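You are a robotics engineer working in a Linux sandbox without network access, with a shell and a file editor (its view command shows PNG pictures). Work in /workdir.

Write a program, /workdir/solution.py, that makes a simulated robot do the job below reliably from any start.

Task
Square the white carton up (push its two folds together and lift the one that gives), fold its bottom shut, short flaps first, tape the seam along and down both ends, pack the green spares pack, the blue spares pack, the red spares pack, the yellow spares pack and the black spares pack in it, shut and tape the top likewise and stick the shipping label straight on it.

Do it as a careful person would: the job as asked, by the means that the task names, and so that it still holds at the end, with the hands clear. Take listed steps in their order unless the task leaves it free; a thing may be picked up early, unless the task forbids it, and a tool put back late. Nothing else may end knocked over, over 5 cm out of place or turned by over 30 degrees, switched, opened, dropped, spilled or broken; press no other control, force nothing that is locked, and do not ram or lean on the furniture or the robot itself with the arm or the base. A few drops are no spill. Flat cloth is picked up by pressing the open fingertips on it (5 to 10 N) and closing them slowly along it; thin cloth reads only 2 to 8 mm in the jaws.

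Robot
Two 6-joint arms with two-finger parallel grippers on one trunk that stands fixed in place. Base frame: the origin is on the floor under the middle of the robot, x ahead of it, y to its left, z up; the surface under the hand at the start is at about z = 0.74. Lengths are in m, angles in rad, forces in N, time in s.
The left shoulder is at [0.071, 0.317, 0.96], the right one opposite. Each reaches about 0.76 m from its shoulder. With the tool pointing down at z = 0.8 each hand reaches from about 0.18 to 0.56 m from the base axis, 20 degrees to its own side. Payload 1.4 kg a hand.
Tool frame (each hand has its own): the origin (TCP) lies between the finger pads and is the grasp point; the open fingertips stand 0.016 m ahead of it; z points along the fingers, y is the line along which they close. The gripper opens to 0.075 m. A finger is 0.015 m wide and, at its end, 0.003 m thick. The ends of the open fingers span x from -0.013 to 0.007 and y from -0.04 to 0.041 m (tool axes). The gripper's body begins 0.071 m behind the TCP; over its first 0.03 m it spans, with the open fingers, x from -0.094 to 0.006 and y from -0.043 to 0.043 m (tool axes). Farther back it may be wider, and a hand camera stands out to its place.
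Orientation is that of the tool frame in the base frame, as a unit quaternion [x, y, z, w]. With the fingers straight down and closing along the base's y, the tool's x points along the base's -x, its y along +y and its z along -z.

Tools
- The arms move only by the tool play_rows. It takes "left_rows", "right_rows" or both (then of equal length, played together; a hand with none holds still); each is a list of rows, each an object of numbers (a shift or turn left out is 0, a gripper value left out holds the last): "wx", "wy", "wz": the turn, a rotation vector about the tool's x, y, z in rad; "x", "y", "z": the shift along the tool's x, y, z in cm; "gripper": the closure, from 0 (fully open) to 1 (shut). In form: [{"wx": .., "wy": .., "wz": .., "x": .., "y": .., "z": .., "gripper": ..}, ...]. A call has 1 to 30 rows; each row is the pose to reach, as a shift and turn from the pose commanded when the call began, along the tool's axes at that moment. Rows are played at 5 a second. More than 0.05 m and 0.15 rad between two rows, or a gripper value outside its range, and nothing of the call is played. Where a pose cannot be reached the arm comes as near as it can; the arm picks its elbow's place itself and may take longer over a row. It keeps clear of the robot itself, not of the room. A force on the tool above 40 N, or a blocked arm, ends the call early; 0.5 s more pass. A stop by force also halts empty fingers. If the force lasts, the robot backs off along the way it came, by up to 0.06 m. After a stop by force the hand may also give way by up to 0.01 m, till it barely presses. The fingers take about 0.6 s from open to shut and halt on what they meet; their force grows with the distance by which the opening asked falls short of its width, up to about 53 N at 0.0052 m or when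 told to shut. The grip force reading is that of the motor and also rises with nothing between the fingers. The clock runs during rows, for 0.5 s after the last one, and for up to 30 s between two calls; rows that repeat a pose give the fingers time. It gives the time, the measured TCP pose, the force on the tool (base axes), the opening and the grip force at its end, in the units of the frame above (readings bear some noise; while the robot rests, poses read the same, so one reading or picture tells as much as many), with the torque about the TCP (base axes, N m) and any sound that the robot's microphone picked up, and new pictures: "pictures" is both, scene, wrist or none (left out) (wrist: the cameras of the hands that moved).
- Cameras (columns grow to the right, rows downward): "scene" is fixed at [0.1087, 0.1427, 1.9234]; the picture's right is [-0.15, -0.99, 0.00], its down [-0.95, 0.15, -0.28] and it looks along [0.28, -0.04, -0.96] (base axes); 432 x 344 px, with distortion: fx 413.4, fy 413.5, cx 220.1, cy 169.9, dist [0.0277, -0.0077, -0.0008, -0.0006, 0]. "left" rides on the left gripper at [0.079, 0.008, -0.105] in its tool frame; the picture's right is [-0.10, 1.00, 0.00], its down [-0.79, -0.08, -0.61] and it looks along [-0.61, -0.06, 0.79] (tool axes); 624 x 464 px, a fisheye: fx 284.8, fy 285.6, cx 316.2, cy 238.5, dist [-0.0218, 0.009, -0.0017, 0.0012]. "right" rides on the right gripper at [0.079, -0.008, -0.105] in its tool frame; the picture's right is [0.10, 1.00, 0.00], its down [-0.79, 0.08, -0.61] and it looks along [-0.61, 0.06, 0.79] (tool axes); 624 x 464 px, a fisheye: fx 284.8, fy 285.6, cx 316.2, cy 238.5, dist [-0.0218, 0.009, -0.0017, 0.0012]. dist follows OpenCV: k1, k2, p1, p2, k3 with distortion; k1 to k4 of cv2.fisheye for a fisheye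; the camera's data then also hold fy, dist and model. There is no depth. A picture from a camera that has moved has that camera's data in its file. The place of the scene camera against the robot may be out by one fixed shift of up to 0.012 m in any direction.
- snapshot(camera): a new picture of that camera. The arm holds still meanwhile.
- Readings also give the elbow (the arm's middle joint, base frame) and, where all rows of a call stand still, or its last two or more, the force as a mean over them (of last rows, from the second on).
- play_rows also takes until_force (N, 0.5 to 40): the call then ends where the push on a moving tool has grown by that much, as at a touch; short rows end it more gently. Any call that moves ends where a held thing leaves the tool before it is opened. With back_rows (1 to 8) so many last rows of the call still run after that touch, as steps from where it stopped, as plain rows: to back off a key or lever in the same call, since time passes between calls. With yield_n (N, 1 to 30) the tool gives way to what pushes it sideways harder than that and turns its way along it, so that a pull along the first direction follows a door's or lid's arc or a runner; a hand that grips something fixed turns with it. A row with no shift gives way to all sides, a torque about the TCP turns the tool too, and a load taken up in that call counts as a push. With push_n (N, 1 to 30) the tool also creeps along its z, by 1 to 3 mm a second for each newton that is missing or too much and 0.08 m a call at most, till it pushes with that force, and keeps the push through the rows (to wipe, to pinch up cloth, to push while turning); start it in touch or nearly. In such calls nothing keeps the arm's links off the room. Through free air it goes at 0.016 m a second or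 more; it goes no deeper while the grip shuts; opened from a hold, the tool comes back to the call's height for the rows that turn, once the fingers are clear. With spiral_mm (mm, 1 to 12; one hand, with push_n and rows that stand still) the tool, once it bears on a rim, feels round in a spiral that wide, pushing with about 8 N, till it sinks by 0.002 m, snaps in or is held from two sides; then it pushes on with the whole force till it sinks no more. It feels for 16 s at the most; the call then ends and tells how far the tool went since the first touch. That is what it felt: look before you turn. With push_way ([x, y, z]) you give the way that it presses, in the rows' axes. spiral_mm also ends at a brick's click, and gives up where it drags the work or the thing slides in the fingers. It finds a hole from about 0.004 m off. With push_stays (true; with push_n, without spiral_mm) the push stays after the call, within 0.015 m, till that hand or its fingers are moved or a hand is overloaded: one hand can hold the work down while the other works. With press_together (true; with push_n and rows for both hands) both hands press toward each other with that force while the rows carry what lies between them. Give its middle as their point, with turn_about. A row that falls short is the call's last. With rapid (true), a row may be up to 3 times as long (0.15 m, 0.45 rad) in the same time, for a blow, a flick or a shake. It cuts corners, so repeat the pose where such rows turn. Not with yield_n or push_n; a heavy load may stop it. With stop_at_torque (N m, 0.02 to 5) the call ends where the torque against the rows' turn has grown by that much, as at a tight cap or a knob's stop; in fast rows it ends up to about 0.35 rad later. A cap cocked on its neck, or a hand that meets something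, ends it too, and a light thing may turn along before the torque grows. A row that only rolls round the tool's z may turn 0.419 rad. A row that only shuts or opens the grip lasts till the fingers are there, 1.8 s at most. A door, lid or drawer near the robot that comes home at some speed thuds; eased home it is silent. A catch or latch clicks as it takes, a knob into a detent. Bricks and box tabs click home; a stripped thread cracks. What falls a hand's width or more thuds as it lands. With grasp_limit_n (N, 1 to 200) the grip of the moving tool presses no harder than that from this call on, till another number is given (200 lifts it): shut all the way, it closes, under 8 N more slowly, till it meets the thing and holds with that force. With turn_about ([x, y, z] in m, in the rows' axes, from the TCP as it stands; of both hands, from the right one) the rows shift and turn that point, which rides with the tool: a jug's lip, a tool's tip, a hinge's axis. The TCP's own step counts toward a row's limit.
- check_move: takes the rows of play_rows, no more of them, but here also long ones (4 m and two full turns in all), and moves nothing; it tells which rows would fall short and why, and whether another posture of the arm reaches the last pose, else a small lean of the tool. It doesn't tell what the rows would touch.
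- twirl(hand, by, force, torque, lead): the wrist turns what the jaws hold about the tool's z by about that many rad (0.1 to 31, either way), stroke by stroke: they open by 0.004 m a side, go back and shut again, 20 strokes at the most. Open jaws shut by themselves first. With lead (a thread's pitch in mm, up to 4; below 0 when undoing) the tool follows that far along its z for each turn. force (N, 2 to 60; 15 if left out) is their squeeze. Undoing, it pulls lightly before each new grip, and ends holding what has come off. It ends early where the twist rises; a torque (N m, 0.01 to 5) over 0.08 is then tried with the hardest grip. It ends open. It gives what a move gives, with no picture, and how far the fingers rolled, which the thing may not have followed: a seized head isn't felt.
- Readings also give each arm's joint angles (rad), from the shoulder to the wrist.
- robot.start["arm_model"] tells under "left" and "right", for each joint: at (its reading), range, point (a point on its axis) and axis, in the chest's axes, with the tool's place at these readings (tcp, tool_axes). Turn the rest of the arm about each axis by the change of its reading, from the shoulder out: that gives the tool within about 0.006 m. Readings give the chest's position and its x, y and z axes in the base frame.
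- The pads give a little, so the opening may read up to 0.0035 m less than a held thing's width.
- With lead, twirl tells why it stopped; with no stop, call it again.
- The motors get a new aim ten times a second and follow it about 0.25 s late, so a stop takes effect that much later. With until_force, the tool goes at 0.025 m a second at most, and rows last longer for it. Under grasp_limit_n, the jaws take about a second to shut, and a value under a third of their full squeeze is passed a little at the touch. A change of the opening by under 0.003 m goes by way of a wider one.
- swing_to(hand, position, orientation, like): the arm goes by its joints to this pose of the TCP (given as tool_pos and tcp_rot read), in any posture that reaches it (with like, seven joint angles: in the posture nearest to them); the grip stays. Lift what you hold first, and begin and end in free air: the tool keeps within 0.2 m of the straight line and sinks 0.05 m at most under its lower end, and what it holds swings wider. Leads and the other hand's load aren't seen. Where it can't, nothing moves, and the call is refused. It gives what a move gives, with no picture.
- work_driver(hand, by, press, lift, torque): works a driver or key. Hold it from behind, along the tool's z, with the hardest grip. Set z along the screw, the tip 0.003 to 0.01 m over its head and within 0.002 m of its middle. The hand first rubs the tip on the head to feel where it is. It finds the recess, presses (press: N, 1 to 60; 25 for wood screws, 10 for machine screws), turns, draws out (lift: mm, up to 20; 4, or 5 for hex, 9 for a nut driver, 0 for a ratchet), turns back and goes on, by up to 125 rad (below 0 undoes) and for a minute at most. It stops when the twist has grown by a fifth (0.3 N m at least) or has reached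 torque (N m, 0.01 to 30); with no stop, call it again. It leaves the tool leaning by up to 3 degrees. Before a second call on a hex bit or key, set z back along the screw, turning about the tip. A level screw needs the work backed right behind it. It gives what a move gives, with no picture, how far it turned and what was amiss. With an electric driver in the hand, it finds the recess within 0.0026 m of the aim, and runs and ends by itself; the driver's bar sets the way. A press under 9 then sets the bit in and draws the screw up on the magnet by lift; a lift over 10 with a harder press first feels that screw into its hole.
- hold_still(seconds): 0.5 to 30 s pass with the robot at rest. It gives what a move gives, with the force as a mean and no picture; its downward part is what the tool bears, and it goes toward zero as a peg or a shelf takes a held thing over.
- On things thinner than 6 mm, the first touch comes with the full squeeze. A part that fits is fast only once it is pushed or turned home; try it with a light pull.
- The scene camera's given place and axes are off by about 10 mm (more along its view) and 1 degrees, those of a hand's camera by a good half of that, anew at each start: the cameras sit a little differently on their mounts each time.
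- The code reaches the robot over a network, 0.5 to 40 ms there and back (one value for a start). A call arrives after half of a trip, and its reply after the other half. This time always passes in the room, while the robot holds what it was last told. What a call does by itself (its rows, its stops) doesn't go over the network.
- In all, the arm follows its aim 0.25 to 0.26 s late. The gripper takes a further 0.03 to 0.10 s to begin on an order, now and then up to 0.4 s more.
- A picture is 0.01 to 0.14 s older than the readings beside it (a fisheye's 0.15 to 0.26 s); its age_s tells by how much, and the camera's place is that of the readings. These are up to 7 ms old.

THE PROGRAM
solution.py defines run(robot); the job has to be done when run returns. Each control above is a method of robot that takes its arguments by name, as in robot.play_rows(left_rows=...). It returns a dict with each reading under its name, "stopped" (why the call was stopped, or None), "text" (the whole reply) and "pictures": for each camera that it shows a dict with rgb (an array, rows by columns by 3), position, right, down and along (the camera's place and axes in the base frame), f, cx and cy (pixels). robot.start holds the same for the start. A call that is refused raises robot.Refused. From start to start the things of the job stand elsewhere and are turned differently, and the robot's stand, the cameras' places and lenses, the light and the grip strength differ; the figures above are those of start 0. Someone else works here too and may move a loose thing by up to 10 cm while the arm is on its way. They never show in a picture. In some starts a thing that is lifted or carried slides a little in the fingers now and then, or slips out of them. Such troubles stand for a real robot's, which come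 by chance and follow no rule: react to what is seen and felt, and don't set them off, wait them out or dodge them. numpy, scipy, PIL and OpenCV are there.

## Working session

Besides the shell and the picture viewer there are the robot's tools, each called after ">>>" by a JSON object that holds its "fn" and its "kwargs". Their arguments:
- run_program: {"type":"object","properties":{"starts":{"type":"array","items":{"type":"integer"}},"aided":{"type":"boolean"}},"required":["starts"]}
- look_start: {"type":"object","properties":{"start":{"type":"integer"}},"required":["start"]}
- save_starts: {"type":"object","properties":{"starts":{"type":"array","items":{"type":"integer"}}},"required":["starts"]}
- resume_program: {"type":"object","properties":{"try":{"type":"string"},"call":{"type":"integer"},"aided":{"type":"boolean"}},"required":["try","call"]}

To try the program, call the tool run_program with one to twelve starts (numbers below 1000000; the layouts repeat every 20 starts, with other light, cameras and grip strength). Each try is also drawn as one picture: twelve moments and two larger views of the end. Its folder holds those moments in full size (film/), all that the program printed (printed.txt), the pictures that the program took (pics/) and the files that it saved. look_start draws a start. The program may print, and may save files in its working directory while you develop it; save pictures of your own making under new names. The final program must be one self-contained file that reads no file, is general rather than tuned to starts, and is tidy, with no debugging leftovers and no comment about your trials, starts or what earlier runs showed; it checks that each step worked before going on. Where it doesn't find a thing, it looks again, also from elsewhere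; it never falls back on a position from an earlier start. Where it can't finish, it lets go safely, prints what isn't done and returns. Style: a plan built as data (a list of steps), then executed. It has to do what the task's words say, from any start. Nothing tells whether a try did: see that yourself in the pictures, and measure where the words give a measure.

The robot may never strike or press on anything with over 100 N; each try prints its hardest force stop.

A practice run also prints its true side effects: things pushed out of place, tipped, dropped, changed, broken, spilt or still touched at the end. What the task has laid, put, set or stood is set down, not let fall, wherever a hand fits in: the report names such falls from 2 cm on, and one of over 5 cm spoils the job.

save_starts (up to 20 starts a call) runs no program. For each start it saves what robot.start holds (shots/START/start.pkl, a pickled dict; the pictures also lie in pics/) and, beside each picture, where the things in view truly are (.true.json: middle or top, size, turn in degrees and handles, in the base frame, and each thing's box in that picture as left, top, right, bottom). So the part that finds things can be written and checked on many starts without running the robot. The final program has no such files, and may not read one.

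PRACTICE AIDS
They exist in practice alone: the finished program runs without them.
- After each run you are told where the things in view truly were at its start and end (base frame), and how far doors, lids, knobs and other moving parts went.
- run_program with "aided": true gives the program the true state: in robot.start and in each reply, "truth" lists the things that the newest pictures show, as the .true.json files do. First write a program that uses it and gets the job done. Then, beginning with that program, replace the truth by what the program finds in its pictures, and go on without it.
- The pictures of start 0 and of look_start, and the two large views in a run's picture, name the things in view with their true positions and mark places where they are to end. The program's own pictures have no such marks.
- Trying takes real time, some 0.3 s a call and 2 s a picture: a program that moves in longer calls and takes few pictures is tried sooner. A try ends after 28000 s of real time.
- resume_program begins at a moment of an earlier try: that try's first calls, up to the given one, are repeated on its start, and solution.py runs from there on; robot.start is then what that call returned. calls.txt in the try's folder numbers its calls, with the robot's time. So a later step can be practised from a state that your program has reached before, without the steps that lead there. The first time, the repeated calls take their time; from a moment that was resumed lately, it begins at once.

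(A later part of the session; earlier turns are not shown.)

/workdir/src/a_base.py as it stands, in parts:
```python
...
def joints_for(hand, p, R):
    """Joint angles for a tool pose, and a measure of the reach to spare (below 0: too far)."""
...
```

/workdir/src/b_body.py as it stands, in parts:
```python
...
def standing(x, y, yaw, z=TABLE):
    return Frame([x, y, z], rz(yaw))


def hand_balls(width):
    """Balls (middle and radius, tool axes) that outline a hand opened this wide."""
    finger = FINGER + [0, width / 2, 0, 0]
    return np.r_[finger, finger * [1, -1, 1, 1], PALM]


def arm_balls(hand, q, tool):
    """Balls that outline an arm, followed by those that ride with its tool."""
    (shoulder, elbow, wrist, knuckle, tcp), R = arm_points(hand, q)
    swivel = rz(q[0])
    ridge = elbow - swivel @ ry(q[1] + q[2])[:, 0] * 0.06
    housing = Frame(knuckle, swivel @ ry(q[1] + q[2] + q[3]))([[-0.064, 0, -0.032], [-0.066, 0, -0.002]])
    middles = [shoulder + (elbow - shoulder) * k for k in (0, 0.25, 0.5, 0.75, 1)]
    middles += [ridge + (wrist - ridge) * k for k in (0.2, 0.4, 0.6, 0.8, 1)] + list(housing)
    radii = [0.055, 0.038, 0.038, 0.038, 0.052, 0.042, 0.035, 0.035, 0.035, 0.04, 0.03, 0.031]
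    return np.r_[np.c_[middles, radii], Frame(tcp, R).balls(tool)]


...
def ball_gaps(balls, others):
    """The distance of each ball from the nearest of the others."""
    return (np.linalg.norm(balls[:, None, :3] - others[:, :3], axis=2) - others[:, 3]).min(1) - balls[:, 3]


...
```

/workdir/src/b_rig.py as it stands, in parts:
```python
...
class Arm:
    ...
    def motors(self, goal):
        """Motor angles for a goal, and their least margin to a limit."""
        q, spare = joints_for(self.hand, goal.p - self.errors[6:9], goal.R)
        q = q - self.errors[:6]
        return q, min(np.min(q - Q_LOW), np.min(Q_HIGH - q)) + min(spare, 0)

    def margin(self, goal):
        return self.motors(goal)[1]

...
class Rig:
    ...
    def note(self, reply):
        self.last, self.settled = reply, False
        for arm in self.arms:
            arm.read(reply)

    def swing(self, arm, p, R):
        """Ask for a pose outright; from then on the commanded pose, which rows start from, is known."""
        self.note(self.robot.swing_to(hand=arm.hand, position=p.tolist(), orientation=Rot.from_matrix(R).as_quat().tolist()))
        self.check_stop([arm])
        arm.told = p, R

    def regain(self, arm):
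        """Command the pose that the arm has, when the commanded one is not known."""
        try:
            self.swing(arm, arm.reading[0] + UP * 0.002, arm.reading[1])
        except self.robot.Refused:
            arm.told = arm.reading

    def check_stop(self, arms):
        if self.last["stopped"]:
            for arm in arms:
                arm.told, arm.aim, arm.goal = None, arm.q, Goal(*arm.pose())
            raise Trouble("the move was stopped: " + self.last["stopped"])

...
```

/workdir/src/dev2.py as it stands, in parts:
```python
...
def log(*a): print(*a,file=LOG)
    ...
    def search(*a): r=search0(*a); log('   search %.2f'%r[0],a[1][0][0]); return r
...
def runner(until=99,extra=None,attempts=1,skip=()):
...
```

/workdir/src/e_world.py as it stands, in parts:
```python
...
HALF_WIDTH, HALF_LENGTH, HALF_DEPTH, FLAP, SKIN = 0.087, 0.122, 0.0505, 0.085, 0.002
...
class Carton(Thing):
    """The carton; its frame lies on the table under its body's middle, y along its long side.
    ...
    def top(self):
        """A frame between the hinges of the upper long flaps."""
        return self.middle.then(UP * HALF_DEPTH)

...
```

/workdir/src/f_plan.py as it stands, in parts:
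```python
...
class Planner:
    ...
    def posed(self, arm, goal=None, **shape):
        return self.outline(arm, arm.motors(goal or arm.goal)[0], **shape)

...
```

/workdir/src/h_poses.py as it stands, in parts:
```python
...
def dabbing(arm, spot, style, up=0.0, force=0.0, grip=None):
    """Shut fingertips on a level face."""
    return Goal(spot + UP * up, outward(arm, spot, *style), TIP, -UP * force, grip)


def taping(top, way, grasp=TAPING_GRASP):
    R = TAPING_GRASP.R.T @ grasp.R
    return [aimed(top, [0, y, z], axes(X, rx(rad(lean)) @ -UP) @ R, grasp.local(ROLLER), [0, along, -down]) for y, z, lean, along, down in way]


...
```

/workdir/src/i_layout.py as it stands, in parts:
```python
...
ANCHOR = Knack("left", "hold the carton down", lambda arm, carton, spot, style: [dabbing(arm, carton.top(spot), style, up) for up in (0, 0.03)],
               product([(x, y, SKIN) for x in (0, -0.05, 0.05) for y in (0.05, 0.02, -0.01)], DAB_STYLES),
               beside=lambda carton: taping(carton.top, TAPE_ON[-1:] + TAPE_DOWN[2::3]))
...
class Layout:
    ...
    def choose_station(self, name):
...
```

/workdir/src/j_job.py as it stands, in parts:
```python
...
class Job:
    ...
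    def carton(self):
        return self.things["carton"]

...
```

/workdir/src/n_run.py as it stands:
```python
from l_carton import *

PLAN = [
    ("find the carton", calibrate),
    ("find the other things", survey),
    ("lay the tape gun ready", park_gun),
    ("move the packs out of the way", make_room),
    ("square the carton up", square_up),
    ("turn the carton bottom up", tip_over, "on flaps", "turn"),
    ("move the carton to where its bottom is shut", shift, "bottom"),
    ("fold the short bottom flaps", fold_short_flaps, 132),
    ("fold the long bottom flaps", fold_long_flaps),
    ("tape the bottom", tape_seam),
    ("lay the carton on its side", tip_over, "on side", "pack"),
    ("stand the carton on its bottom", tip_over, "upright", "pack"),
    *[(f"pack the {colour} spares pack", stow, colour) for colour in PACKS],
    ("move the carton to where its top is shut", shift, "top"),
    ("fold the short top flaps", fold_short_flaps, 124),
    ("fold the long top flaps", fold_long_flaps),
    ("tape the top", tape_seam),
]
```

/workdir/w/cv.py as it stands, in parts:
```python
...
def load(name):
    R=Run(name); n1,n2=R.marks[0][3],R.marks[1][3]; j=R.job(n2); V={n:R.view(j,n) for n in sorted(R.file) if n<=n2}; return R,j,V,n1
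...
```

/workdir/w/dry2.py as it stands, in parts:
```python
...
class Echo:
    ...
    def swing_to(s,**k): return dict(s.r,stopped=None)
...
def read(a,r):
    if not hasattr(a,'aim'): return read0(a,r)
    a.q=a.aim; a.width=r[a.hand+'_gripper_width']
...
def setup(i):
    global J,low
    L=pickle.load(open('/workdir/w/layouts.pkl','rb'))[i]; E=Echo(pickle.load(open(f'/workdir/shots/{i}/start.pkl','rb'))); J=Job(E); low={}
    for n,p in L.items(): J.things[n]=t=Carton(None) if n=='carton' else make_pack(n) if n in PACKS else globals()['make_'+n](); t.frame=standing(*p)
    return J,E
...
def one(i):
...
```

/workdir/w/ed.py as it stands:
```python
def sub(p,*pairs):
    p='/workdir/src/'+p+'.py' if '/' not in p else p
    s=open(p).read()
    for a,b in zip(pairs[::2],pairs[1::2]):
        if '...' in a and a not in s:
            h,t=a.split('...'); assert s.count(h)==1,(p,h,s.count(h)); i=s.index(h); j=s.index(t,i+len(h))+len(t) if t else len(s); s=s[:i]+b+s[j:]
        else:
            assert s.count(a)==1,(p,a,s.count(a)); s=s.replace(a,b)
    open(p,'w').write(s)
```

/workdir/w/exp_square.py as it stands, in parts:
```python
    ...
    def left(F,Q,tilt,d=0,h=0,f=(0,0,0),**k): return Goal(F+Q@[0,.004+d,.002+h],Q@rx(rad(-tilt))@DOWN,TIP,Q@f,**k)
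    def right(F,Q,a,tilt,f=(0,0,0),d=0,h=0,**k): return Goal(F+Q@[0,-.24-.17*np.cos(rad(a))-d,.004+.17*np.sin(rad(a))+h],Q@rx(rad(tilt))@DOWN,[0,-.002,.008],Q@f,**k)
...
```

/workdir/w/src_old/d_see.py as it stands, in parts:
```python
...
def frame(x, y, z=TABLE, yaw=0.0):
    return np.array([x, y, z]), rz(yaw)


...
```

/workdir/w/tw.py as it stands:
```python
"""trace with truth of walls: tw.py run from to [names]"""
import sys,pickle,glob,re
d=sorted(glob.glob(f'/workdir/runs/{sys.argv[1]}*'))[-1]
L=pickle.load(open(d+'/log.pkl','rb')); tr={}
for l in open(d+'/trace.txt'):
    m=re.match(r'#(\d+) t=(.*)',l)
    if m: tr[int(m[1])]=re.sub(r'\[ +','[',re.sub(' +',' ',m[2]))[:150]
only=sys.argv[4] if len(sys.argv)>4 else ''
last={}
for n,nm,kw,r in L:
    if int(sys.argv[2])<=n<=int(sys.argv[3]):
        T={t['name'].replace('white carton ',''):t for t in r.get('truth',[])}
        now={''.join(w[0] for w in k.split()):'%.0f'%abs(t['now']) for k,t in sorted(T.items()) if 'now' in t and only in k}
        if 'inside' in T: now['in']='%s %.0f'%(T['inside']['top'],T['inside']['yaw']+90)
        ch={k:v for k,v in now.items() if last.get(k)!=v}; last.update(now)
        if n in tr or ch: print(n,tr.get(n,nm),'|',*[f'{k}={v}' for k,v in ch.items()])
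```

```bash
cd /workdir; python - <<'E'
import sys; sys.path.insert(0,'w')
from ed import sub
sub('b_rig','    def swing(self, arm, p, R):...            arm.told = arm.reading\n',
'''    def regain(self, arm, *poses):
        """Rows start from the pose last commanded: where that is not known, command one of these outright, or else the present one."""
        arm.told = arm.reading
        for p, R in (*poses, (arm.reading[0] + UP * 0.002, arm.reading[1])):
            with suppress(self.robot.Refused):
                self.note(self.robot.swing_to(hand=arm.hand, position=p.tolist(), orientation=Rot.from_matrix(R).as_quat().tolist()))
                self.check_stop([arm])
                arm.told = p, R
                return
''',
'''                count, astray = max(int(slip[1]), 1), list(paths)
''','''                count, astray = max(int(slip[1]), 1), list(paths)
''',
'''re.search(rf"{arm.hand} hand out of reach.*\\b{count}\\b", self.last["text"])]''','''f"{arm.hand} hand out of reach" in self.last["text"]]''',
'''                self.regain(arm)
            steps =''','''                self.regain(arm, arm.told)
            steps =''')
sub('a_base','from copy import','from contextlib import suppress\nfrom copy import')
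sub('i_layout','TAPE_ON + TAPE_EASE + TAPE_CUT','TAPE_ON + TAPE_DOWN[2:4] + TAPE_EASE + TAPE_CUT')
E
python - <<'E'
import pickle
for k,name,kw,r in pickle.load(open('/workdir/runs/076_start33/log.pkl','rb')):
    if k==232: print(r['text'])
E
cd /workdir; cat w/rooms.py; time python w/dry2.py 0 1
```

```text
clock: 432.7
left_tool_pos: [0.3736, -0.0582, 0.9463]
left_tcp_rot: [0.389, 0.884, -0.089, 0.245]
left_contact_force: [-1.1, 1.6, 13.8]
left_torque: [0.04, 0.09, -0.09]
left_gripper_width: 0.0
left_finger_force: 38.5
left_joint angles: [0.867, 0.478, 0.0, 1.405, 0.731, 1.623, 0.024]
left_elbow: [0.1521, 0.1922, 1.1941]
left hand out of reach, approached as far as the arm can: row 5 (row 5: the arm would meet the other arm; short by 0.02 m and 0.07 rad)
right_tool_pos: [0.4368, 0.1775, 1.0862]
right_tcp_rot: [-0.329, 0.622, -0.306, 0.641]
right_contact_force: [-1.2, -3.1, 1.6]
right_torque: [-0.43, -0.1, 0.11]
right_gripper_width: 0.0217
right_finger_force: 50.0
right_joint angles: [1.178, 0.871, 0.0, 1.023, -0.346, 2.709, -0.953]
right_elbow: [0.145, -0.0949, 1.1301]
left joints allow a turn about the tool's z of: [0.0, -0.524]
chest position: [-0.0001, 0.0003, 0.9599]
chest axes: [[1.0, 0.0, 0.0002], [0.0, 1.0, -0.0001], [-0.0002, 0.0001, 1.0]]
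"""rooms of each knack at the chosen stations: rooms.py layouts"""
from dry2 import *
def f(i):
    J,E=setup(i); J.rest(*J.arms); J.layout.choose_stations(); o=f'{i}:'
    for n,c in J.layout.stations.items():
        o+=f' {n}({c.frame.p[0]:.2f},{c.frame.p[1]:.2f},{np.degrees(c.frame.yaw):.0f})'
        for k in STATIONS[n][1]:
            r=J.layout.try_knack(k,c,J.layout.fixtures())[0]
            if r<.018: o+=f' {k.hand[0]}:{k.what.replace("the ","")[:10]}={r*1000:.0f}'
    return o
from multiprocessing import Pool
for r in Pool(2).imap(f,[int(a) for a in sys.argv[1:]] or sorted(pickle.load(open('/workdir/w/layouts.pkl','rb')))): print(r)
0:s(0.42,0.00,0) t(0.42,0.00,0) b(0.45,-0.06,4) p(0.42,0.08,0) t(0.49,-0.10,0) 4s DONE sim 772 calls 296 cpu 15
   tape_seam:209  arms 0.002
1:s(0.42,0.00,0) t(0.42,0.00,0) b(0.45,-0.06,4) p(0.42,0.08,0) t(0.47,-0.08,0) 4s DONE sim 723 calls 287 cpu 11
   tape_seam:209  arms 0.002
real	0m15.863s
user	0m26.349s
sys	0m0.608s
```

```bash
cd /workdir; cat > w/t1.py <<'E'
from dry2 import *
L=pickle.load(open('/workdir/runs/076_start33/log.pkl','rb'))
for k,name,kw,r in L:
    if 228<=k<=234:
        B={}
        for h in SIDE:
            q=joints_for(h,np.array(r[h+'_tool_pos']),Rot.from_quat(r[h+'_tcp_rot']).as_matrix())[0]
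            B[h]=arm_balls(h,q,hand_balls(r[h+'_gripper_width']))
        g=ball_gaps(B['left'],B['right']); i=g.argmin(); j=ball_gaps(B['right'],B['left']).argmin()
        print(k,name,g.min().round(3),i,j,B['left'][i],B['right'][j],kw.get('left_rows',[{}])[-3:] if k==232 else '')
E
cd w; python t1.py; python rooms.py 0 1
```

```text
228 play_rows 0.079 9 34 [0.303 0.329 1.182 0.04 ] [0.35  0.211 1.155 0.011] 
229 play_rows 0.028 40 34 [0.34  0.333 1.118 0.035] [0.351 0.261 1.11  0.011] 
230 play_rows 0.04 4 10 [0.15  0.227 1.206 0.052] [0.256 0.175 1.174 0.03 ] 
231 play_rows 0.025 4 10 [0.152 0.192 1.194 0.052] [0.256 0.175 1.174 0.03 ] 
232 play_rows 0.014 7 7 [0.254 0.071 1.206 0.035] [0.205 0.052 1.14  0.035] [{'x': 1.05455479980824, 'y': -0.10449980312192192, 'z': 2.7014540021068982, 'wx': 0.0005309396425711634, 'wy': -0.015677884572292144, 'wz': -0.0008137250524867601}, {'x': 3.5304768483360136, 'y': -0.04647388929949413, 'z': 3.0670306171751287, 'wx': -0.0023273498064281225, 'wy': 0.08084649362744863, 'wz': 0.00415883476942486}, {'x': 6.006398896863787, 'y': 0.011552024522933418, 'z': 3.432607232243359, 'wx': -0.005185743160759593, 'wy': 0.17737086827269438, 'wz': 0.009131403862639156}]
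233 play_rows 0.052 43 43 [0.28  0.038 1.006 0.018] [0.314 0.119 0.997 0.018] 
234 play_rows 0.054 43 7 [0.289 0.027 1.043 0.018] [0.21  0.09  1.077 0.035] 
0: square(0.42,0.00,0) r:bend carto=17 turn(0.42,0.00,0) bottom(0.45,-0.06,4) l:pinch near=15 l:pinch far =13 l:hold carto=7 pack(0.42,0.08,0) l:stow green=12 l:stow red p=14 l:stow yello=8 l:stow black=17 top(0.49,-0.10,0) l:pinch near=17 l:pinch far =14 l:hold carto=11
1: square(0.42,0.00,0) r:bend carto=17 turn(0.42,0.00,0) bottom(0.45,-0.06,4) l:pinch near=15 l:pinch far =13 l:hold carto=7 pack(0.42,0.08,0) l:stow green=12 l:stow red p=14 l:stow yello=8 l:stow black=17 top(0.47,-0.08,0) l:pinch near=9 l:pinch far =14 l:hold carto=16
```

```bash
cd /workdir/w; cat > t1.py <<'E'
from dry2 import *
import f_plan
f_plan.ROOMY=0.06
J,E=setup(0); P=J.planner
def f(a):
    stance,x,y,yaw,lean=a
    c=Carton(standing(x,y,rad(yaw)),stance,shut=90)
    G=taping(c.top,[(yy,z,lean,0,0) for yy,z in((.09,.014),(.146,.02),(.143,-.062))])
    mr=min(J.right.margin(g) for g in G)
    partner=np.vstack([P.posed(J.right,g,**TAPE.shape) for g in G])
    best=(-1,)
    for sx,sy,t,l,r in product((-.05,0,.05),(.05,0,-.05),(-10,0,15,30,45),(-30,-15,0,15,30),(0,-90,90)):
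        gs=[dabbing(J.left,c.top([sx,sy,SKIN]),(t,l,r),u) for u in(0,.03)]
        m=min(J.left.margin(g) for g in gs)
        if m<.06: continue
        gap=min(ball_gaps(P.posed(J.left,g,width=0),partner).min() for g in gs[:1])
        if gap>best[0]: best=(round(gap,3),round(m,2),sx,sy,t,l,r)
    return a,round(mr,2),*map(float,best)
from multiprocessing import Pool
for r in Pool(2).imap(f,[(s,x,y,yaw,l) for s,x,y,yaw in(('on flaps',.45,-.06,4),('on flaps',.45,-.1,4),('on flaps',.41,-.06,4),('upright',.47,-.08,0)) for l in(-52,-62,-72)]): print(*r)
E
python t1.py
```

```text
('on flaps', 0.45, -0.06, 4, -52) 0.39 0.007 0.71 -0.05 0.05 30.0 15.0 0.0
('on flaps', 0.45, -0.06, 4, -62) -0.08 0.029 0.71 -0.05 0.05 30.0 15.0 0.0
('on flaps', 0.45, -0.06, 4, -72) -0.36 0.04 0.47 -0.05 -0.05 30.0 15.0 -90.0
('on flaps', 0.45, -0.1, 4, -52) 0.42 -0.005 0.25 -0.05 0.05 15.0 30.0 -90.0
('on flaps', 0.45, -0.1, 4, -62) 0.4 0.02 0.65 -0.05 0.05 30.0 15.0 0.0
('on flaps', 0.45, -0.1, 4, -72) 0.38 0.028 1.04 0.0 0.0 45.0 0.0 0.0
('on flaps', 0.41, -0.06, 4, -52) 0.32 0.003 0.75 -0.05 0.05 30.0 15.0 0.0
('on flaps', 0.41, -0.06, 4, -62) 0.31 0.02 0.75 -0.05 0.05 30.0 15.0 0.0
('on flaps', 0.41, -0.06, 4, -72) -0.08 0.032 1.12 0.0 0.0 45.0 15.0 0.0
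('upright', 0.47, -0.08, 0, -52) 0.39 0.019 0.36 -0.05 -0.05 30.0 -30.0 90.0
('upright', 0.47, -0.08, 0, -62) 0.14 0.034 0.56 -0.05 -0.05 30.0 0.0 -90.0
('upright', 0.47, -0.08, 0, -72) -0.47 0.044 0.98 0.05 0.0 45.0 15.0 0.0
```

```bash
cd /workdir; python - <<'E'
import sys; sys.path.insert(0,'w')
from ed import sub
sub('b_body','0.042, 0.035, 0.035, 0.035, 0.04,','0.043, 0.041, 0.041, 0.041, 0.041,')
s=open('src/h_poses.py').read().replace(' -52,',' -62,'); open('src/h_poses.py','w').write(s)
sub('i_layout','''               product([(x, y, SKIN) for x in (0, -0.05, 0.05) for y in (0.05, 0.02, -0.01)], DAB_STYLES),''',
'''               product([(x, y, SKIN) for x in (0, -0.05) for y in (0.05, 0, -0.05)], product((30, 40), (0, 15, -15), (0, -90))),''')
E
cd w; python rooms.py 0 1 2 9;  python dry2.py 0 1
```

```text
0: square(0.42,0.00,0) r:bend carto=17 turn(0.42,0.00,0) bottom(0.43,-0.08,0) l:pinch near=12 l:pinch far =15 pack(0.42,0.08,0) l:stow green=12 l:stow red p=14 l:stow yello=8 l:stow black=17 top(0.49,-0.10,0) l:pinch near=17 l:pinch far =14
1: square(0.42,0.00,0) r:bend carto=17 turn(0.42,0.00,0) bottom(0.43,-0.08,0) l:pinch near=12 l:pinch far =15 pack(0.42,0.08,0) l:stow green=12 l:stow red p=14 l:stow yello=8 l:stow black=17 top(0.47,-0.10,0) l:pinch near=16 l:pinch far =12 r:fold a sho=17
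2: square(0.42,0.08,0) r:bend carto=17 r:clamp cart=8 turn(0.44,0.00,0) bottom(0.43,-0.06,4) r:clamp cart=12 l:pinch near=16 l:pinch far =11 l:hold carto=14 pack(0.44,0.08,0) l:clamp cart=17 r:clamp cart=13 l:stow green=12 l:stow red p=14 l:stow yello=10 l:stow black=17 top(0.49,-0.10,0) l:pinch near=17 l:pinch far =14
9: square(0.44,0.04,0) r:bend carto=17 turn(0.40,0.04,0) bottom(0.43,-0.08,0) r:clamp cart=4 l:pinch near=12 l:pinch far =15 pack(0.40,0.08,0) r:clamp cart=6 l:stow green=12 l:stow red p=14 l:stow yello=7 l:stow black=17 top(0.45,-0.08,0) r:run tape g=4 l:pinch near=7 l:pinch far =10
0:s(0.42,0.00,0) t(0.42,0.00,0) b(0.43,-0.08,0) p(0.42,0.08,0) t(0.49,-0.10,0) 3s DONE sim 777 calls 298 cpu 14
   
1:s(0.42,0.00,0) t(0.42,0.00,0) b(0.43,-0.08,0) p(0.42,0.08,0) t(0.47,-0.10,0) 3s DONE sim 725 calls 287 cpu 9
   
```

```bash
cd /workdir; python - <<'E'
import sys; sys.path.insert(0,'w')
from ed import sub
sub('dev2','attempts=1,skip=()):','attempts=1,skip=(),before=None):','''        try:
            for i,(what''','''        try:
            if before: before(S,job)
            for i,(what''')
E
cat > solution.py <<'E'
import sys; sys.path.insert(0,'/workdir/src')
from dev2 import *
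def before(S,job):
    for n in ('bottom','top'): job.layout.choose_station(n)
run=runner(attempts=1,before=before)
E
```

```text
(no output)
```

>>> {"fn": "resume_program", "kwargs": {"try": "069_start33", "call": 150, "aided": true}}

```text
start 33: the program ran to its end; ended at 431 s after 80 calls; force stops 0; side effects: ship carton front bottom is still touched; ship gun is still touched; picture: runs/077_start33/film.png
truly, at the start (base frame, m): white carton middle [0.348, 0.044, 0.742], turned -70.0 degrees; spares pack middle [0.398, 0.254, 0.76], turned 84.0 degrees; white carton inside top [0.306, 0.029, 0.828], turned -70.0 degrees; spares pack middle [0.274, 0.279, 0.756], turned -115.0 degrees; spares pack middle [0.511, 0.389, 0.753], turned 78.0 degrees; spares pack middle [0.374, 0.421, 0.755], turned 114.0 degrees; spares pack middle [0.534, 0.289, 0.752], turned 71.0 degrees; shipping label middle [0.424, -0.53, 0.815], turned -91.0 degrees; white carton front bottom flap middle [0.259, 0.012, 0.742], turned to 0.0 degrees (shut 90.0, open 0.0); white carton left bottom flap middle [0.251, 0.047, 0.749], turned to 0.0 degrees (shut 90.0, open 0.0); white carton back bottom flap middle [0.317, -0.148, 0.752], turned to 0.0 degrees (shut 90.0, open 0.0); white carton left wall middle [0.336, 0.077, 0.749], turned to 2.0 degrees (shut 90.0, open 0.0); white carton back wall middle [0.405, -0.116, 0.752], turned to 178.0 degrees (shut 90.0, open 0.0); white carton front top flap middle [0.436, 0.076, 0.742], turned to 0.0 degrees (shut 90.0, open 0.0); white carton left top flap middle [0.42, 0.108, 0.749], turned to 0.0 degrees (shut 90.0, open 0.0); white carton back top flap middle [0.494, -0.084, 0.752], turned to 0.0 degrees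 (shut 90.0, open 0.0)
truly, at the end (base frame, m): white carton middle [0.349, -0.073, 0.876], turned -89.0 degrees; spares pack middle [0.302, 0.397, 0.76], turned 121.0 degrees; white carton inside top [0.436, -0.072, 0.921], turned -89.0 degrees; spares pack middle [0.274, 0.279, 0.756], turned -115.0 degrees; spares pack middle [0.528, 0.396, 0.753], turned 91.0 degrees; spares pack middle [0.374, 0.421, 0.755], turned 114.0 degrees; spares pack middle [0.534, 0.289, 0.752], turned 71.0 degrees; shipping label middle [0.424, -0.53, 0.815], turned -91.0 degrees; white carton front bottom flap middle [0.392, -0.073, 0.927], turned to 90.3 degrees (shut 90.0, open 0.0); white carton back bottom flap middle [0.479, -0.078, 0.927], turned to 90.2 degrees (shut 90.0, open 0.0); white carton left bottom flap middle [0.433, 0.004, 0.923], turned to 90.0 degrees (shut 90.0, open 0.0); red tape gun middle [0.437, 0.13, 1.054], turned -87.0 degrees; white carton right bottom flap middle [0.438, -0.154, 0.923], turned to 90.0 degrees (shut 90.0, open 0.0); white carton back wall middle [0.522, -0.077, 0.876], turned to 92.1 degrees (shut 90.0, open 0.0); white carton left wall middle [0.434, 0.047, 0.876], turned to 87.9 degrees (shut 90.0, open 0.0); white carton right wall middle [0.437, -0.197, 0.876], turned to 87.9 degrees (shut 90.0, open 0.0)
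truly, parts that move: white carton front bottom flap turns from 90 (shut) to 0 (open) degrees: 0 at the start, 0 to 90.3 on the way, 90.3 at the end; white carton left bottom flap turns from 90 (shut) to 0 (open) degrees: 0 at the start, -0.9 to 132 on the way, 90 at the end; white carton back bottom flap turns from 90 (shut) to 0 (open) degrees: 0 at the start, 0 to 90.3 on the way, 90.2 at the end; white carton left wall turns from 90 (shut) to 0 (open) degrees: 2 at the start, 2 to 93.5 on the way, 87.9 at the end; white carton back wall turns from 90 (shut) to 0 (open) degrees: 178 at the start, 86.5 to 178 on the way, 92.1 at the end; white carton front top flap turns from 90 (shut) to 0 (open) degrees: 0 at the start, -2.7 to 0.5 on the way, -2.7 at the end; white carton left top flap turns from 90 (shut) to 0 (open) degrees: 0 at the start, 0 to 0 on the way, -0 at the end; white carton back top flap turns from 90 (shut) to 0 (open) degrees: 0 at the start, 0 to 0 on the way, 0 at the end
5#161 6#174 7#184 8#209 
 ['tape_seam:209', 'move:23', 'move:158', 'play:17', 'play:165', 'order:86'] Trouble('the right hand does not reach [0.438 0.069 0.946]')
t 430.8 real 158
```

```bash
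cd /workdir; python w/tw.py 077 209 240; grep == runs/077*/trace.txt; cd w; cat > t1.py <<'E'
from dry2 import *
job=pickle.loads(pickle.load(open(glob.glob('/workdir/runs/077*/job.pkl')[0],'rb'))[-1][2])
print(job.right.errors, job.layout.stations['bottom'].frame.p, job.layout.stations['bottom'].frame.yaw, job.carton.frame.p,job.carton.frame.yaw)
for l in(-52,-57,-62):
  for y,z in((.09,.014),(.112,.014),(.146,.02),(.143,-.062)):
    print(l,y,z,*job.right.motors(taping(job.carton.top,[(y,z,l,0,0)])[0]))
E
python t1.py
```

```text
209 374 fold_long_flaps:185 L e[-5 5 -6] F[-1 0 25] w74.5 m0.36 R e[1 0 0] F[-1 1 -2] w0.0 m0.59  | bbf=90 bw=92 fbf=90 lbf=90 ltf=0 lw=88 rbf=90 rw=88 in=[0.434, -0.072, 0.921] 1
211 381 tape_seam:194 R e[1 0 -2] F[-1 1 1] w0.0 m0.49  |
215 389 take:57 R e[0 1 -1] F[2 -1 0] w46.7 m0.22  |
217 snapshot | ftf=2
218 392 take:59 R e[-4 2 -1] F[0 -1 2] w46.7 m0.23  |
219 393 take:60 R e[-1 0 -1] F[2 -2 2] w21.7 m0.23  |
220 394 take:66 R e[2 -1 -1] F[0 1 -6] w21.7 m0.23  |
221 399 tape_seam:198 R e[-2 2 0] F[0 0 -3] w21.7 m0.34  |
222 401 tape_seam:199 R e[-3 0 -4] F[-1 -6 -1] w21.7 m0.31  |
224 409 tape_seam:200 R e[3 -3 0] F[0 -1 6] w21.7 m0.51 rip, rip  | in=[0.435, -0.072, 0.921] 1
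225 412 tape_seam:201 L e[-1 1 -1] F[2 -1 0] w74.5 m0.33  | in=[0.434, -0.072, 0.921] 1
226 415 tape_seam:205 L e[-1 1 -1] F[2 -1 2] w0.0 m0.87  | rtf=0 in=[0.433, -0.072, 0.921] 1
227 play_rows | ftf=0 in=[0.432, -0.072, 0.921] 1
228 424 tape_seam:206 R e[13 21 1] F[-2 -6 5] w21.7 m0.38  |
229 429 tape_seam:207 L e[0 3 -2] F[0 1 1] w0.0 m0.94  |
230 431 tape_seam:209 R e[13 21 1] F[-2 -3 5] w21.7 m0.38  | ftf=3 in=[0.436, -0.072, 0.921] 1
== 5 turn the carton bottom up  box(+3 -1 -0.5) lab(-7 -0 -0.1)blu(+5 +2 -0.1)yel(+6 +6 -1.1)bla(+5 -1 +3.0) gun(-4 -4 -1.0)gre(+3 +3 -1.0)red(+2 +4 -1.0) bbf=0 bw=90 fbf=0 lbf=0 ltf=0 lw=90 rbf=-0 rtf=-0 rw=90
== 6 move the carton to where its bottom is shut  box(+1 -1 -2.2) lab(-7 -0 -0.1)blu(+5 +2 -0.1)yel(+6 +6 -1.1)bla(+5 -1 +3.0) gun(-4 -4 -1.0)gre(+3 +3 -1.0)red(+2 +4 -1.0) bbf=0 bw=90 fbf=0 lbf=-1 ltf=0 lw=90 rbf=1 rtf=-0 rw=90
== 7 fold the short bottom flaps  box(+2 -3 -1.0) lab(-7 -0 -0.1)blu(+5 +2 -0.1)yel(+6 +6 -1.1)bla(+5 -1 +3.0) gun(-4 -4 -1.0)gre(+3 +3 -1.0)red(+2 +4 -1.0) bbf=0 bw=91 fbf=0 lbf=80 ltf=-0 lw=89 rbf=79 rtf=-0 rw=89
== 8 fold the long bottom flaps  box(-3 -7 -1.0) lab(-7 -0 -0.1)blu(+5 +2 -0.1)yel(+6 +6 -1.1)bla(+5 -1 +3.0) gun(-4 -4 -1.0)gre(+3 +3 -1.0)red(+2 +4 -1.0) bbf=90 bw=92 fbf=90 lbf=90 ltf=-0 lw=88 rbf=90 rtf=-0 rw=88
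[-0.002 -0.004 -0.003  0.021  0.045  0.028  0.002  0.004 -0.003  0.008  0.006 -0.004 -0.001  0.004  0.006] [ 0.43 -0.08  0.74] 0.0 [ 0.431 -0.079  0.74 ] 0.00023998846209032085
-52 0.09 0.014 [ 1.165  0.712  1.309 -0.465  1.117 -0.935] 0.4125005606146468
-52 0.112 0.014 [ 1.181  0.802  1.152 -0.399  1.134 -0.935] 0.3961208474843676
-52 0.146 0.02 [ 1.204  0.978  0.81  -0.232  1.157 -0.935] 0.3731301639255493
-52 0.143 -0.062 [ 1.202  1.019  1.062 -0.525  1.155 -0.935] 0.3750546680977518
-57 0.09 0.014 [ 1.175  0.78   1.251 -0.476  1.128 -1.023] 0.40205387931256764
-57 0.112 0.014 [ 1.191  0.875  1.082 -0.401  1.144 -1.023] 0.38644609367175176
-57 0.146 0.02 [ 1.213  1.074  0.687 -0.205  1.166 -1.023] 0.3644977143798662
-57 0.143 -0.062 [ 1.211  1.108  0.95  -0.502  1.164 -1.023] 0.36633686028480295
-62 0.09 0.014 [ 1.184  0.847  1.197 -0.488  1.137 -1.11 ] 0.3930526611716352
-62 0.112 0.014 [ 1.199  0.948  1.014 -0.405  1.152 -1.11 ] 0.37809799502471075
-62 0.146 0.02 [ 1.22   1.184  0.537 -0.165  1.173 -1.11 ] 0.26700550707537973
-62 0.143 -0.062 [ 1.218  1.202  0.829 -0.475  1.171 -1.11 ] 0.3588000476192095
```

```bash
cd /workdir; ls runs/077_start33 runs/077_start33/film; python - <<'E'
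import pickle
for k,name,kw,r in pickle.load(open('/workdir/runs/077_start33/log.pkl','rb')):
    if k>=221: print(k,r.get('heard'),r['clock'],r['right_contact_force'],r['right_torque'])
E
python w/tw.py 076 222 236
```

```text
runs/077_start33:
calls.txt
film
film.png
job.pkl
log.pkl
pics
printed.txt
solution.py
trace.txt

runs/077_start33/film:
00_252s.png
01_265s.png
02_281s.png
03_296s.png
04_312s.png
05_329s.png
06_329s.png
07_347s.png
08_371s.png
09_392s.png
10_415s.png
11_431s.png
221 None 398.9 [0.0, 0.5, -2.7] [0.02, 0.07, 0.01]
222 None 400.7 [-1.2, -5.9, -0.9] [-0.89, 0.19, 0.08]
223 rip, rip, rip 407.2 [-0.3, -2.6, 5.7] [0.53, 0.14, 0.05]
224 rip, rip 409.4 [-0.5, -0.9, 5.7] [0.67, 0.05, 0.05]
225 None 412.1 [0.1, -0.8, 5.7] [0.69, 0.09, 0.05]
226 None 415.4 [-0.9, -0.4, 4.4] [0.71, 0.14, 0.06]
227 rip, rip, rip, rip 422.0 [-2.0, -4.0, 7.3] [-0.77, 0.19, -0.04]
228 None 423.9 [-2.5, -5.9, 4.9] [-1.1, 0.14, -0.06]
229 None 429.1 [-2.0, -4.1, 4.9] [-1.01, 0.05, -0.01]
230 None 430.8 [-1.5, -3.4, 5.1] [-1.05, 0.01, 0.03]
222 398 tape_seam:198 R e[0 2 0] F[-2 0 -1] w21.7 m0.35  | bbf=90 bw=92 fbf=90 ftf=2 lbf=90 ltf=0 lw=88 rbf=90 in=[0.432, -0.049, 0.921] 1
223 400 tape_seam:199 R e[-2 0 -1] F[-3 -3 -4] w21.7 m0.33  | rw=88
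225 409 tape_seam:200 R e[3 -2 1] F[0 -2 5] w21.7 m0.55 rip, rip  |
226 412 tape_seam:201 L e[0 1 -2] F[4 -2 2] w74.5 m0.33  | in=[0.431, -0.049, 0.921] 1
227 415 tape_seam:205 L e[-4 -1 -2] F[3 0 1] w0.0 m0.89  | rtf=0
228 play_rows | btf=1 in=[0.428, -0.049, 0.921] 1
229 423 tape_seam:206 R e[1 -2 5] F[-2 -7 1] w21.7 m0.39  |
231 431 tape_seam:207 L e[0 1 1] F[0 1 0] w0.0 m0.69  | ftf=0
232 433 tape_seam:208 L e[-2 3 1] F[-1 2 14] w0.0 m0.80  | ftf=1 in=[0.431, -0.049, 0.921] 1
233 439 tape_seam:209 R e[-13 -54 66] F[-3 -8 7] w22.8 m0.36 rip, rip  | ftf=2 in=[0.432, -0.049, 0.921] 1
234 441 tape_seam:210 L e[16 -17 31] F[0 0 -1] w0.0 m0.69  |
235 446 tape_seam:212 L e[15 -18 -28] F[-1 0 0] w0.0 m0.65  | in=[0.431, -0.049, 0.921] 1
236 449 tape_seam:213 R e[1 1 5] F[-4 -9 -6] w21.7 m0.25 rip  | in=[0.431, 0.033, 0.951] 1
```

View /workdir/runs/077_start33/film.png

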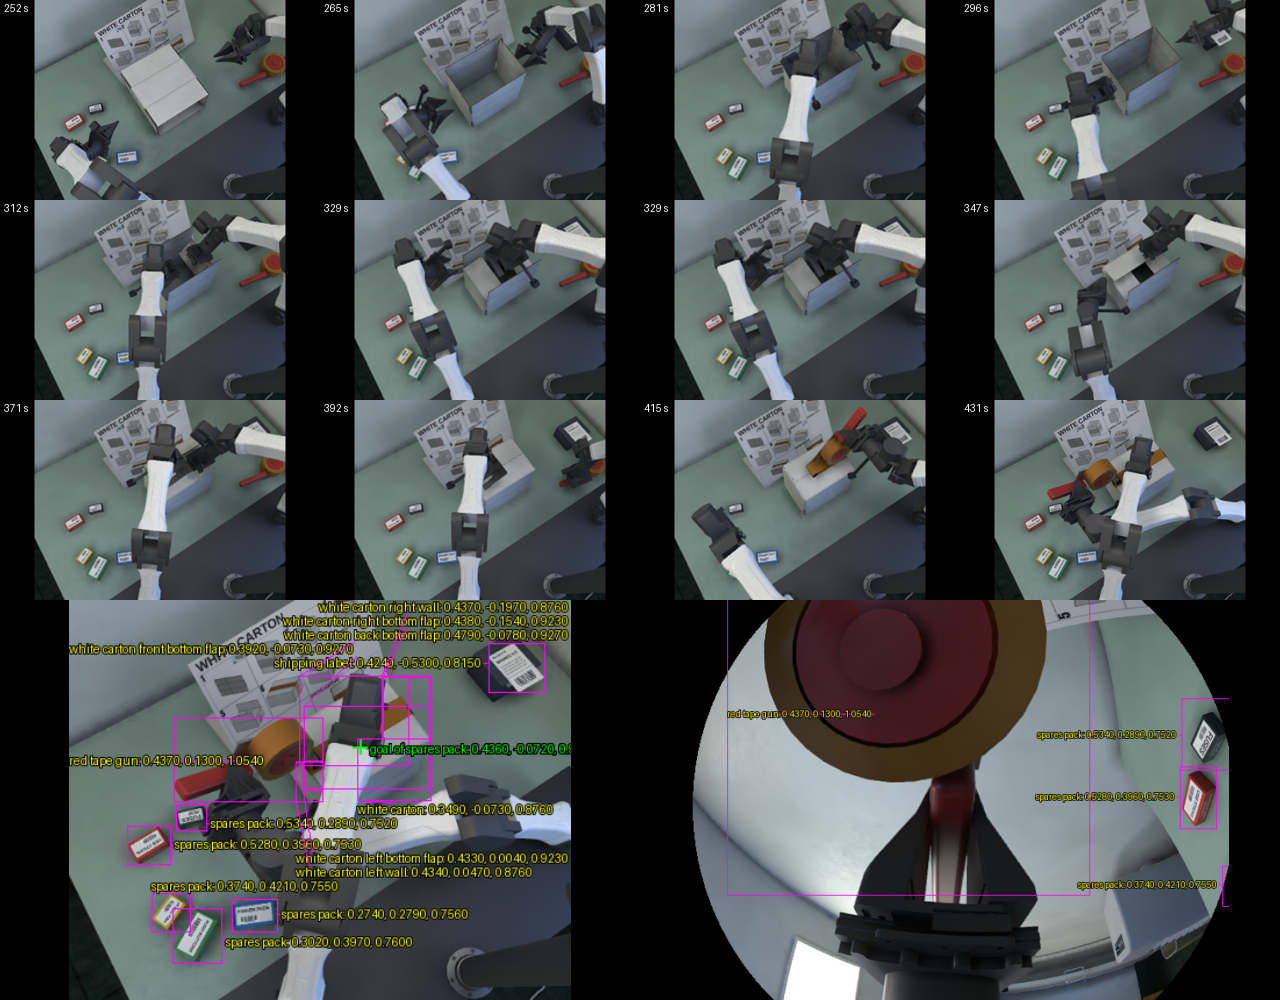

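```bash
cd /workdir; python - <<'E'
import sys; sys.path.insert(0,'w')
from ed import sub
sub('h_poses','TAPE_ON = ...TAPE_CUT','''TAPE_ON = [(0.06, 0.014, 0, 1, 7), (0.085, 0.014, -62, 1.5, 6)]
TAPE_DOWN = [(0.112, 0.014, -62, 2.5, 6), (0.114, 0.022, -60, 0, 0), (0.142, 0.018, -56, 0, 0), (0.146, -0.014, -54, 0, 0),
             (0.136, -0.014, -54, -5.5, 0), (0.136, -0.02, -54, -5.5, 2), (0.136, -0.062, -54, -5.5, 2)]
TAPE_EASE = [(0.143, -0.062, -54, 0, 0)]
TAPE_CUT''')
sub('b_rig','return q, min(np.min(q - Q_LOW), np.min(Q_HIGH - q)) + min(spare, 0)','return q, min(np.min(q - Q_LOW), np.min(Q_HIGH - q), spare)')
sub('a_base','return q, 3 * (1 - c)','return q, 1.5 * (1 - c)')
E
cat > solution.py <<'E'
import sys; sys.path.insert(0,'/workdir/src')
from dev2 import *
def before(S,job):
    for n in ('top',): job.layout.choose_station(n)
run=runner(attempts=1,before=before)
E
cd w; python rooms.py 0 1 2 9;  python dry2.py 0 1
```

```text
0: square(0.42,0.00,0) r:bend carto=17 turn(0.42,0.00,0) bottom(0.43,-0.08,0) l:pinch near=12 l:pinch far =15 l:hold carto=17 pack(0.42,0.08,0) l:stow green=12 l:stow red p=14 l:stow yello=8 l:stow black=17 top(0.49,-0.10,0) l:pinch near=17 l:pinch far =12 l:hold carto=16
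1: square(0.42,0.00,0) r:bend carto=17 turn(0.42,0.00,0) bottom(0.43,-0.08,0) l:pinch near=12 l:pinch far =15 l:hold carto=17 pack(0.42,0.08,0) l:stow green=12 l:stow red p=14 l:stow yello=8 l:stow black=17 top(0.47,-0.08,0) l:pinch near=9 l:pinch far =14
2: square(0.42,0.08,0) r:bend carto=17 r:clamp cart=8 turn(0.44,0.00,0) bottom(0.45,-0.06,4) r:clamp cart=13 r:run tape g=18 l:pinch near=15 l:pinch far =13 l:hold carto=17 pack(0.44,0.08,0) l:clamp cart=17 r:clamp cart=13 l:stow green=12 l:stow red p=14 l:stow yello=10 l:stow black=17 top(0.49,-0.10,0) l:pinch near=17 l:pinch far =12 l:hold carto=16
9: square(0.44,0.04,0) r:bend carto=17 turn(0.40,0.04,0) bottom(0.43,-0.08,0) r:clamp cart=4 l:pinch near=12 l:pinch far =15 l:hold carto=17 pack(0.40,0.08,0) r:clamp cart=6 l:stow green=12 l:stow red p=14 l:stow yello=7 l:stow black=17 top(0.45,-0.08,0) r:run tape g=4 l:pinch near=7 l:pinch far =10
0:s(0.42,0.00,0) t(0.42,0.00,0) b(0.43,-0.08,0) p(0.42,0.08,0) t(0.49,-0.10,0) 3s DONE sim 769 calls 296 cpu 12
   tape_seam:207 l m 0.009; stow:140 l m 0.009
1:s(0.42,0.00,0) t(0.42,0.00,0) b(0.43,-0.08,0) p(0.42,0.08,0) t(0.47,-0.08,0) 2s DONE sim 719 calls 287 cpu 8
   
```

>>> {"fn": "resume_program", "kwargs": {"try": "077_start33", "call": 209, "aided": true}}

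```text
start 33: the program ran to its end; ended at 920 s after 250 calls; force stops 0; side effects: none; picture: runs/078_start33/film.png
truly, at the start (base frame, m): white carton middle [0.348, 0.044, 0.742], turned -70.0 degrees; spares pack middle [0.398, 0.254, 0.76], turned 84.0 degrees; white carton inside top [0.306, 0.029, 0.828], turned -70.0 degrees; spares pack middle [0.274, 0.279, 0.756], turned -115.0 degrees; spares pack middle [0.511, 0.389, 0.753], turned 78.0 degrees; spares pack middle [0.374, 0.421, 0.755], turned 114.0 degrees; spares pack middle [0.534, 0.289, 0.752], turned 71.0 degrees; shipping label middle [0.424, -0.53, 0.815], turned -91.0 degrees; white carton front bottom flap middle [0.259, 0.012, 0.742], turned to 0.0 degrees (shut 90.0, open 0.0); white carton left bottom flap middle [0.251, 0.047, 0.749], turned to 0.0 degrees (shut 90.0, open 0.0); white carton back bottom flap middle [0.317, -0.148, 0.752], turned to 0.0 degrees (shut 90.0, open 0.0); white carton left wall middle [0.336, 0.077, 0.749], turned to 2.0 degrees (shut 90.0, open 0.0); white carton back wall middle [0.405, -0.116, 0.752], turned to 178.0 degrees (shut 90.0, open 0.0); white carton front top flap middle [0.436, 0.076, 0.742], turned to 0.0 degrees (shut 90.0, open 0.0); white carton left top flap middle [0.42, 0.108, 0.749], turned to 0.0 degrees (shut 90.0, open 0.0); white carton back top flap middle [0.494, -0.084, 0.752], turned to 0.0 degrees (shut 90.0, open 0.0)
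truly, at the end (base frame, m): white carton middle [0.518, -0.094, 0.792], turned -96.0 degrees; shipping label middle [0.424, -0.53, 0.815], turned -91.0 degrees; white carton right top flap middle [0.421, -0.165, 0.839], turned to 90.0 degrees (shut 90.0, open 0.0); white carton right wall middle [0.418, -0.208, 0.792], turned to 87.9 degrees (shut 90.0, open 0.0); white carton left top flap middle [0.442, -0.009, 0.839], turned to 90.0 degrees (shut 90.0, open 0.0); white carton left wall middle [0.445, 0.034, 0.792], turned to 87.9 degrees (shut 90.0, open 0.0); white carton back top flap middle [0.388, -0.085, 0.843], turned to 90.3 degrees (shut 90.0, open 0.0); white carton front top flap middle [0.475, -0.089, 0.843], turned to 90.2 degrees (shut 90.0, open 0.0); white carton back wall middle [0.345, -0.08, 0.792], turned to 92.1 degrees (shut 90.0, open 0.0); red tape gun middle [0.259, -0.475, 0.769], turned -99.0 degrees; label feeder middle [0.45, -0.531, 0.777], turned -91.0 degrees; carton leaflet middle [0.667, -0.073, 0.873], turned -86.0 degrees
truly, parts that move: white carton front bottom flap turns from 90 (shut) to 0 (open) degrees: 0 at the start, 0 to 90.3 on the way, 90 at the end; white carton left bottom flap turns from 90 (shut) to 0 (open) degrees: 0 at the start, -0.9 to 132 on the way, 89.7 at the end; white carton back bottom flap turns from 90 (shut) to 0 (open) degrees: 0 at the start, 0 to 90.3 on the way, 90 at the end; white carton left wall turns from 90 (shut) to 0 (open) degrees: 2 at the start, 2 to 93.5 on the way, 87.9 at the end; white carton back wall turns from 90 (shut) to 0 (open) degrees: 178 at the start, 86.5 to 178 on the way, 92.1 at the end; white carton front top flap turns from 90 (shut) to 0 (open) degrees: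 0 at the start, -0.6 to 90.3 on the way, 90.2 at the end; white carton left top flap turns from 90 (shut) to 0 (open) degrees: 0 at the start, -0.2 to 124.2 on the way, 90 at the end; white carton back top flap turns from 90 (shut) to 0 (open) degrees: 0 at the start, 0 to 90.3 on the way, 90.3 at the end
9#245 10#256 11#267 12#286 13#304 14#322 15#346 16#374 17#388 18#398 19#423 20#459 t 919.8 real 489
```

```bash
cd /workdir; python w/tw.py 078 226 245 xx; python w/tw.py 078 436 459 xx
```

```text
226 417 tape_seam:205 L e[0 1 0] F[3 1 3] w0.0 m0.65  | in=[0.434, -0.072, 0.921] 1
227 play_rows | in=[0.432, -0.072, 0.921] 1
228 425 tape_seam:206 R e[8 11 2] F[-2 -5 4] w21.7 m0.38  |
229 431 tape_seam:207 L e[0 1 -2] F[-1 1 1] w0.0 m0.67  | in=[0.431, -0.072, 0.921] 1
230 432 tape_seam:208 L e[-5 7 -9] F[-2 2 24] w0.0 m0.79  | in=[0.432, -0.072, 0.921] 1
231 play_rows | in=[0.433, -0.072, 0.921] 1
232 442 tape_seam:209 R e[-2 3 -1] F[-4 -8 -3] w21.7 m0.33 rip  |
233 443 tape_seam:210 L e[-1 -1 -1] F[4 -4 1] w0.0 m0.67  | in=[0.429, -0.071, 0.921] 0
234 447 tape_seam:212 L e[-4 2 -2] F[2 0 2] w0.0 m0.65  |
235 450 tape_seam:213 R e[1 3 4] F[-2 -6 -5] w21.7 m0.24 snap  |
237 459 put:78 R e[-5 1 1] F[-2 -1 -2] w21.7 m0.23  |
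238 460 put:79 R e[-3 1 0] F[0 0 -1] w21.7 m0.23  |
239 462 put:81 R e[0 0 0] F[0 -1 2] w46.7 m0.23  |
240 463 put:82 R e[4 -2 2] F[1 0 -2] w46.7 m0.23  |
242 470 tape_seam:215 L e[0 -1 -1] F[0 0 2] w0.0 m0.21 R e[0 -1 -1] F[1 -2 0] w46.7 m0.49  |
436 852 tape_seam:199 R e[-3 -1 -2] F[1 -6 -8] w21.7 m0.03 rip  |
438 860 tape_seam:200 R e[2 -3 0] F[0 -2 4] w21.7 m0.26 rip  |
439 864 tape_seam:201 L e[0 0 -1] F[4 -2 0] w74.9 m0.55  |
440 867 tape_seam:205 L e[-1 2 -3] F[3 0 2] w0.0 m0.65  |
442 875 tape_seam:206 R e[9 10 1] F[-2 -5 5] w21.7 m0.32  |
443 880 tape_seam:207 L e[-8 7 1] F[0 0 1] w0.0 m0.67  |
444 882 tape_seam:208 L e[-9 8 -9] F[-4 4 26] w0.0 m0.76  |
446 891 tape_seam:209 R e[-2 2 -1] F[-4 -8 -2] w21.7 m0.16 rip, snap, rip  |
447 892 tape_seam:210 L e[2 0 -1] F[0 -1 -2] w0.0 m0.67  |
448 896 tape_seam:212 L e[-1 0 -1] F[2 0 1] w0.0 m0.65  |
449 899 tape_seam:213 R e[2 5 4] F[-4 -9 -4] w21.7 m0.25 snap  |
451 908 put:78 R e[-3 0 0] F[2 -1 -5] w21.7 m0.23  |
452 910 put:79 R e[-3 1 0] F[0 0 -2] w21.7 m0.23  |
453 911 put:81 R e[-1 1 -1] F[1 0 0] w46.7 m0.23  |
454 912 put:82 R e[4 0 0] F[0 0 -2] w46.7 m0.23  |
456 919 tape_seam:215 L e[-2 -1 -2] F[1 1 2] w0.0 m0.18 R e[-2 2 -2] F[-1 2 0] w46.7 m0.49  |
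```

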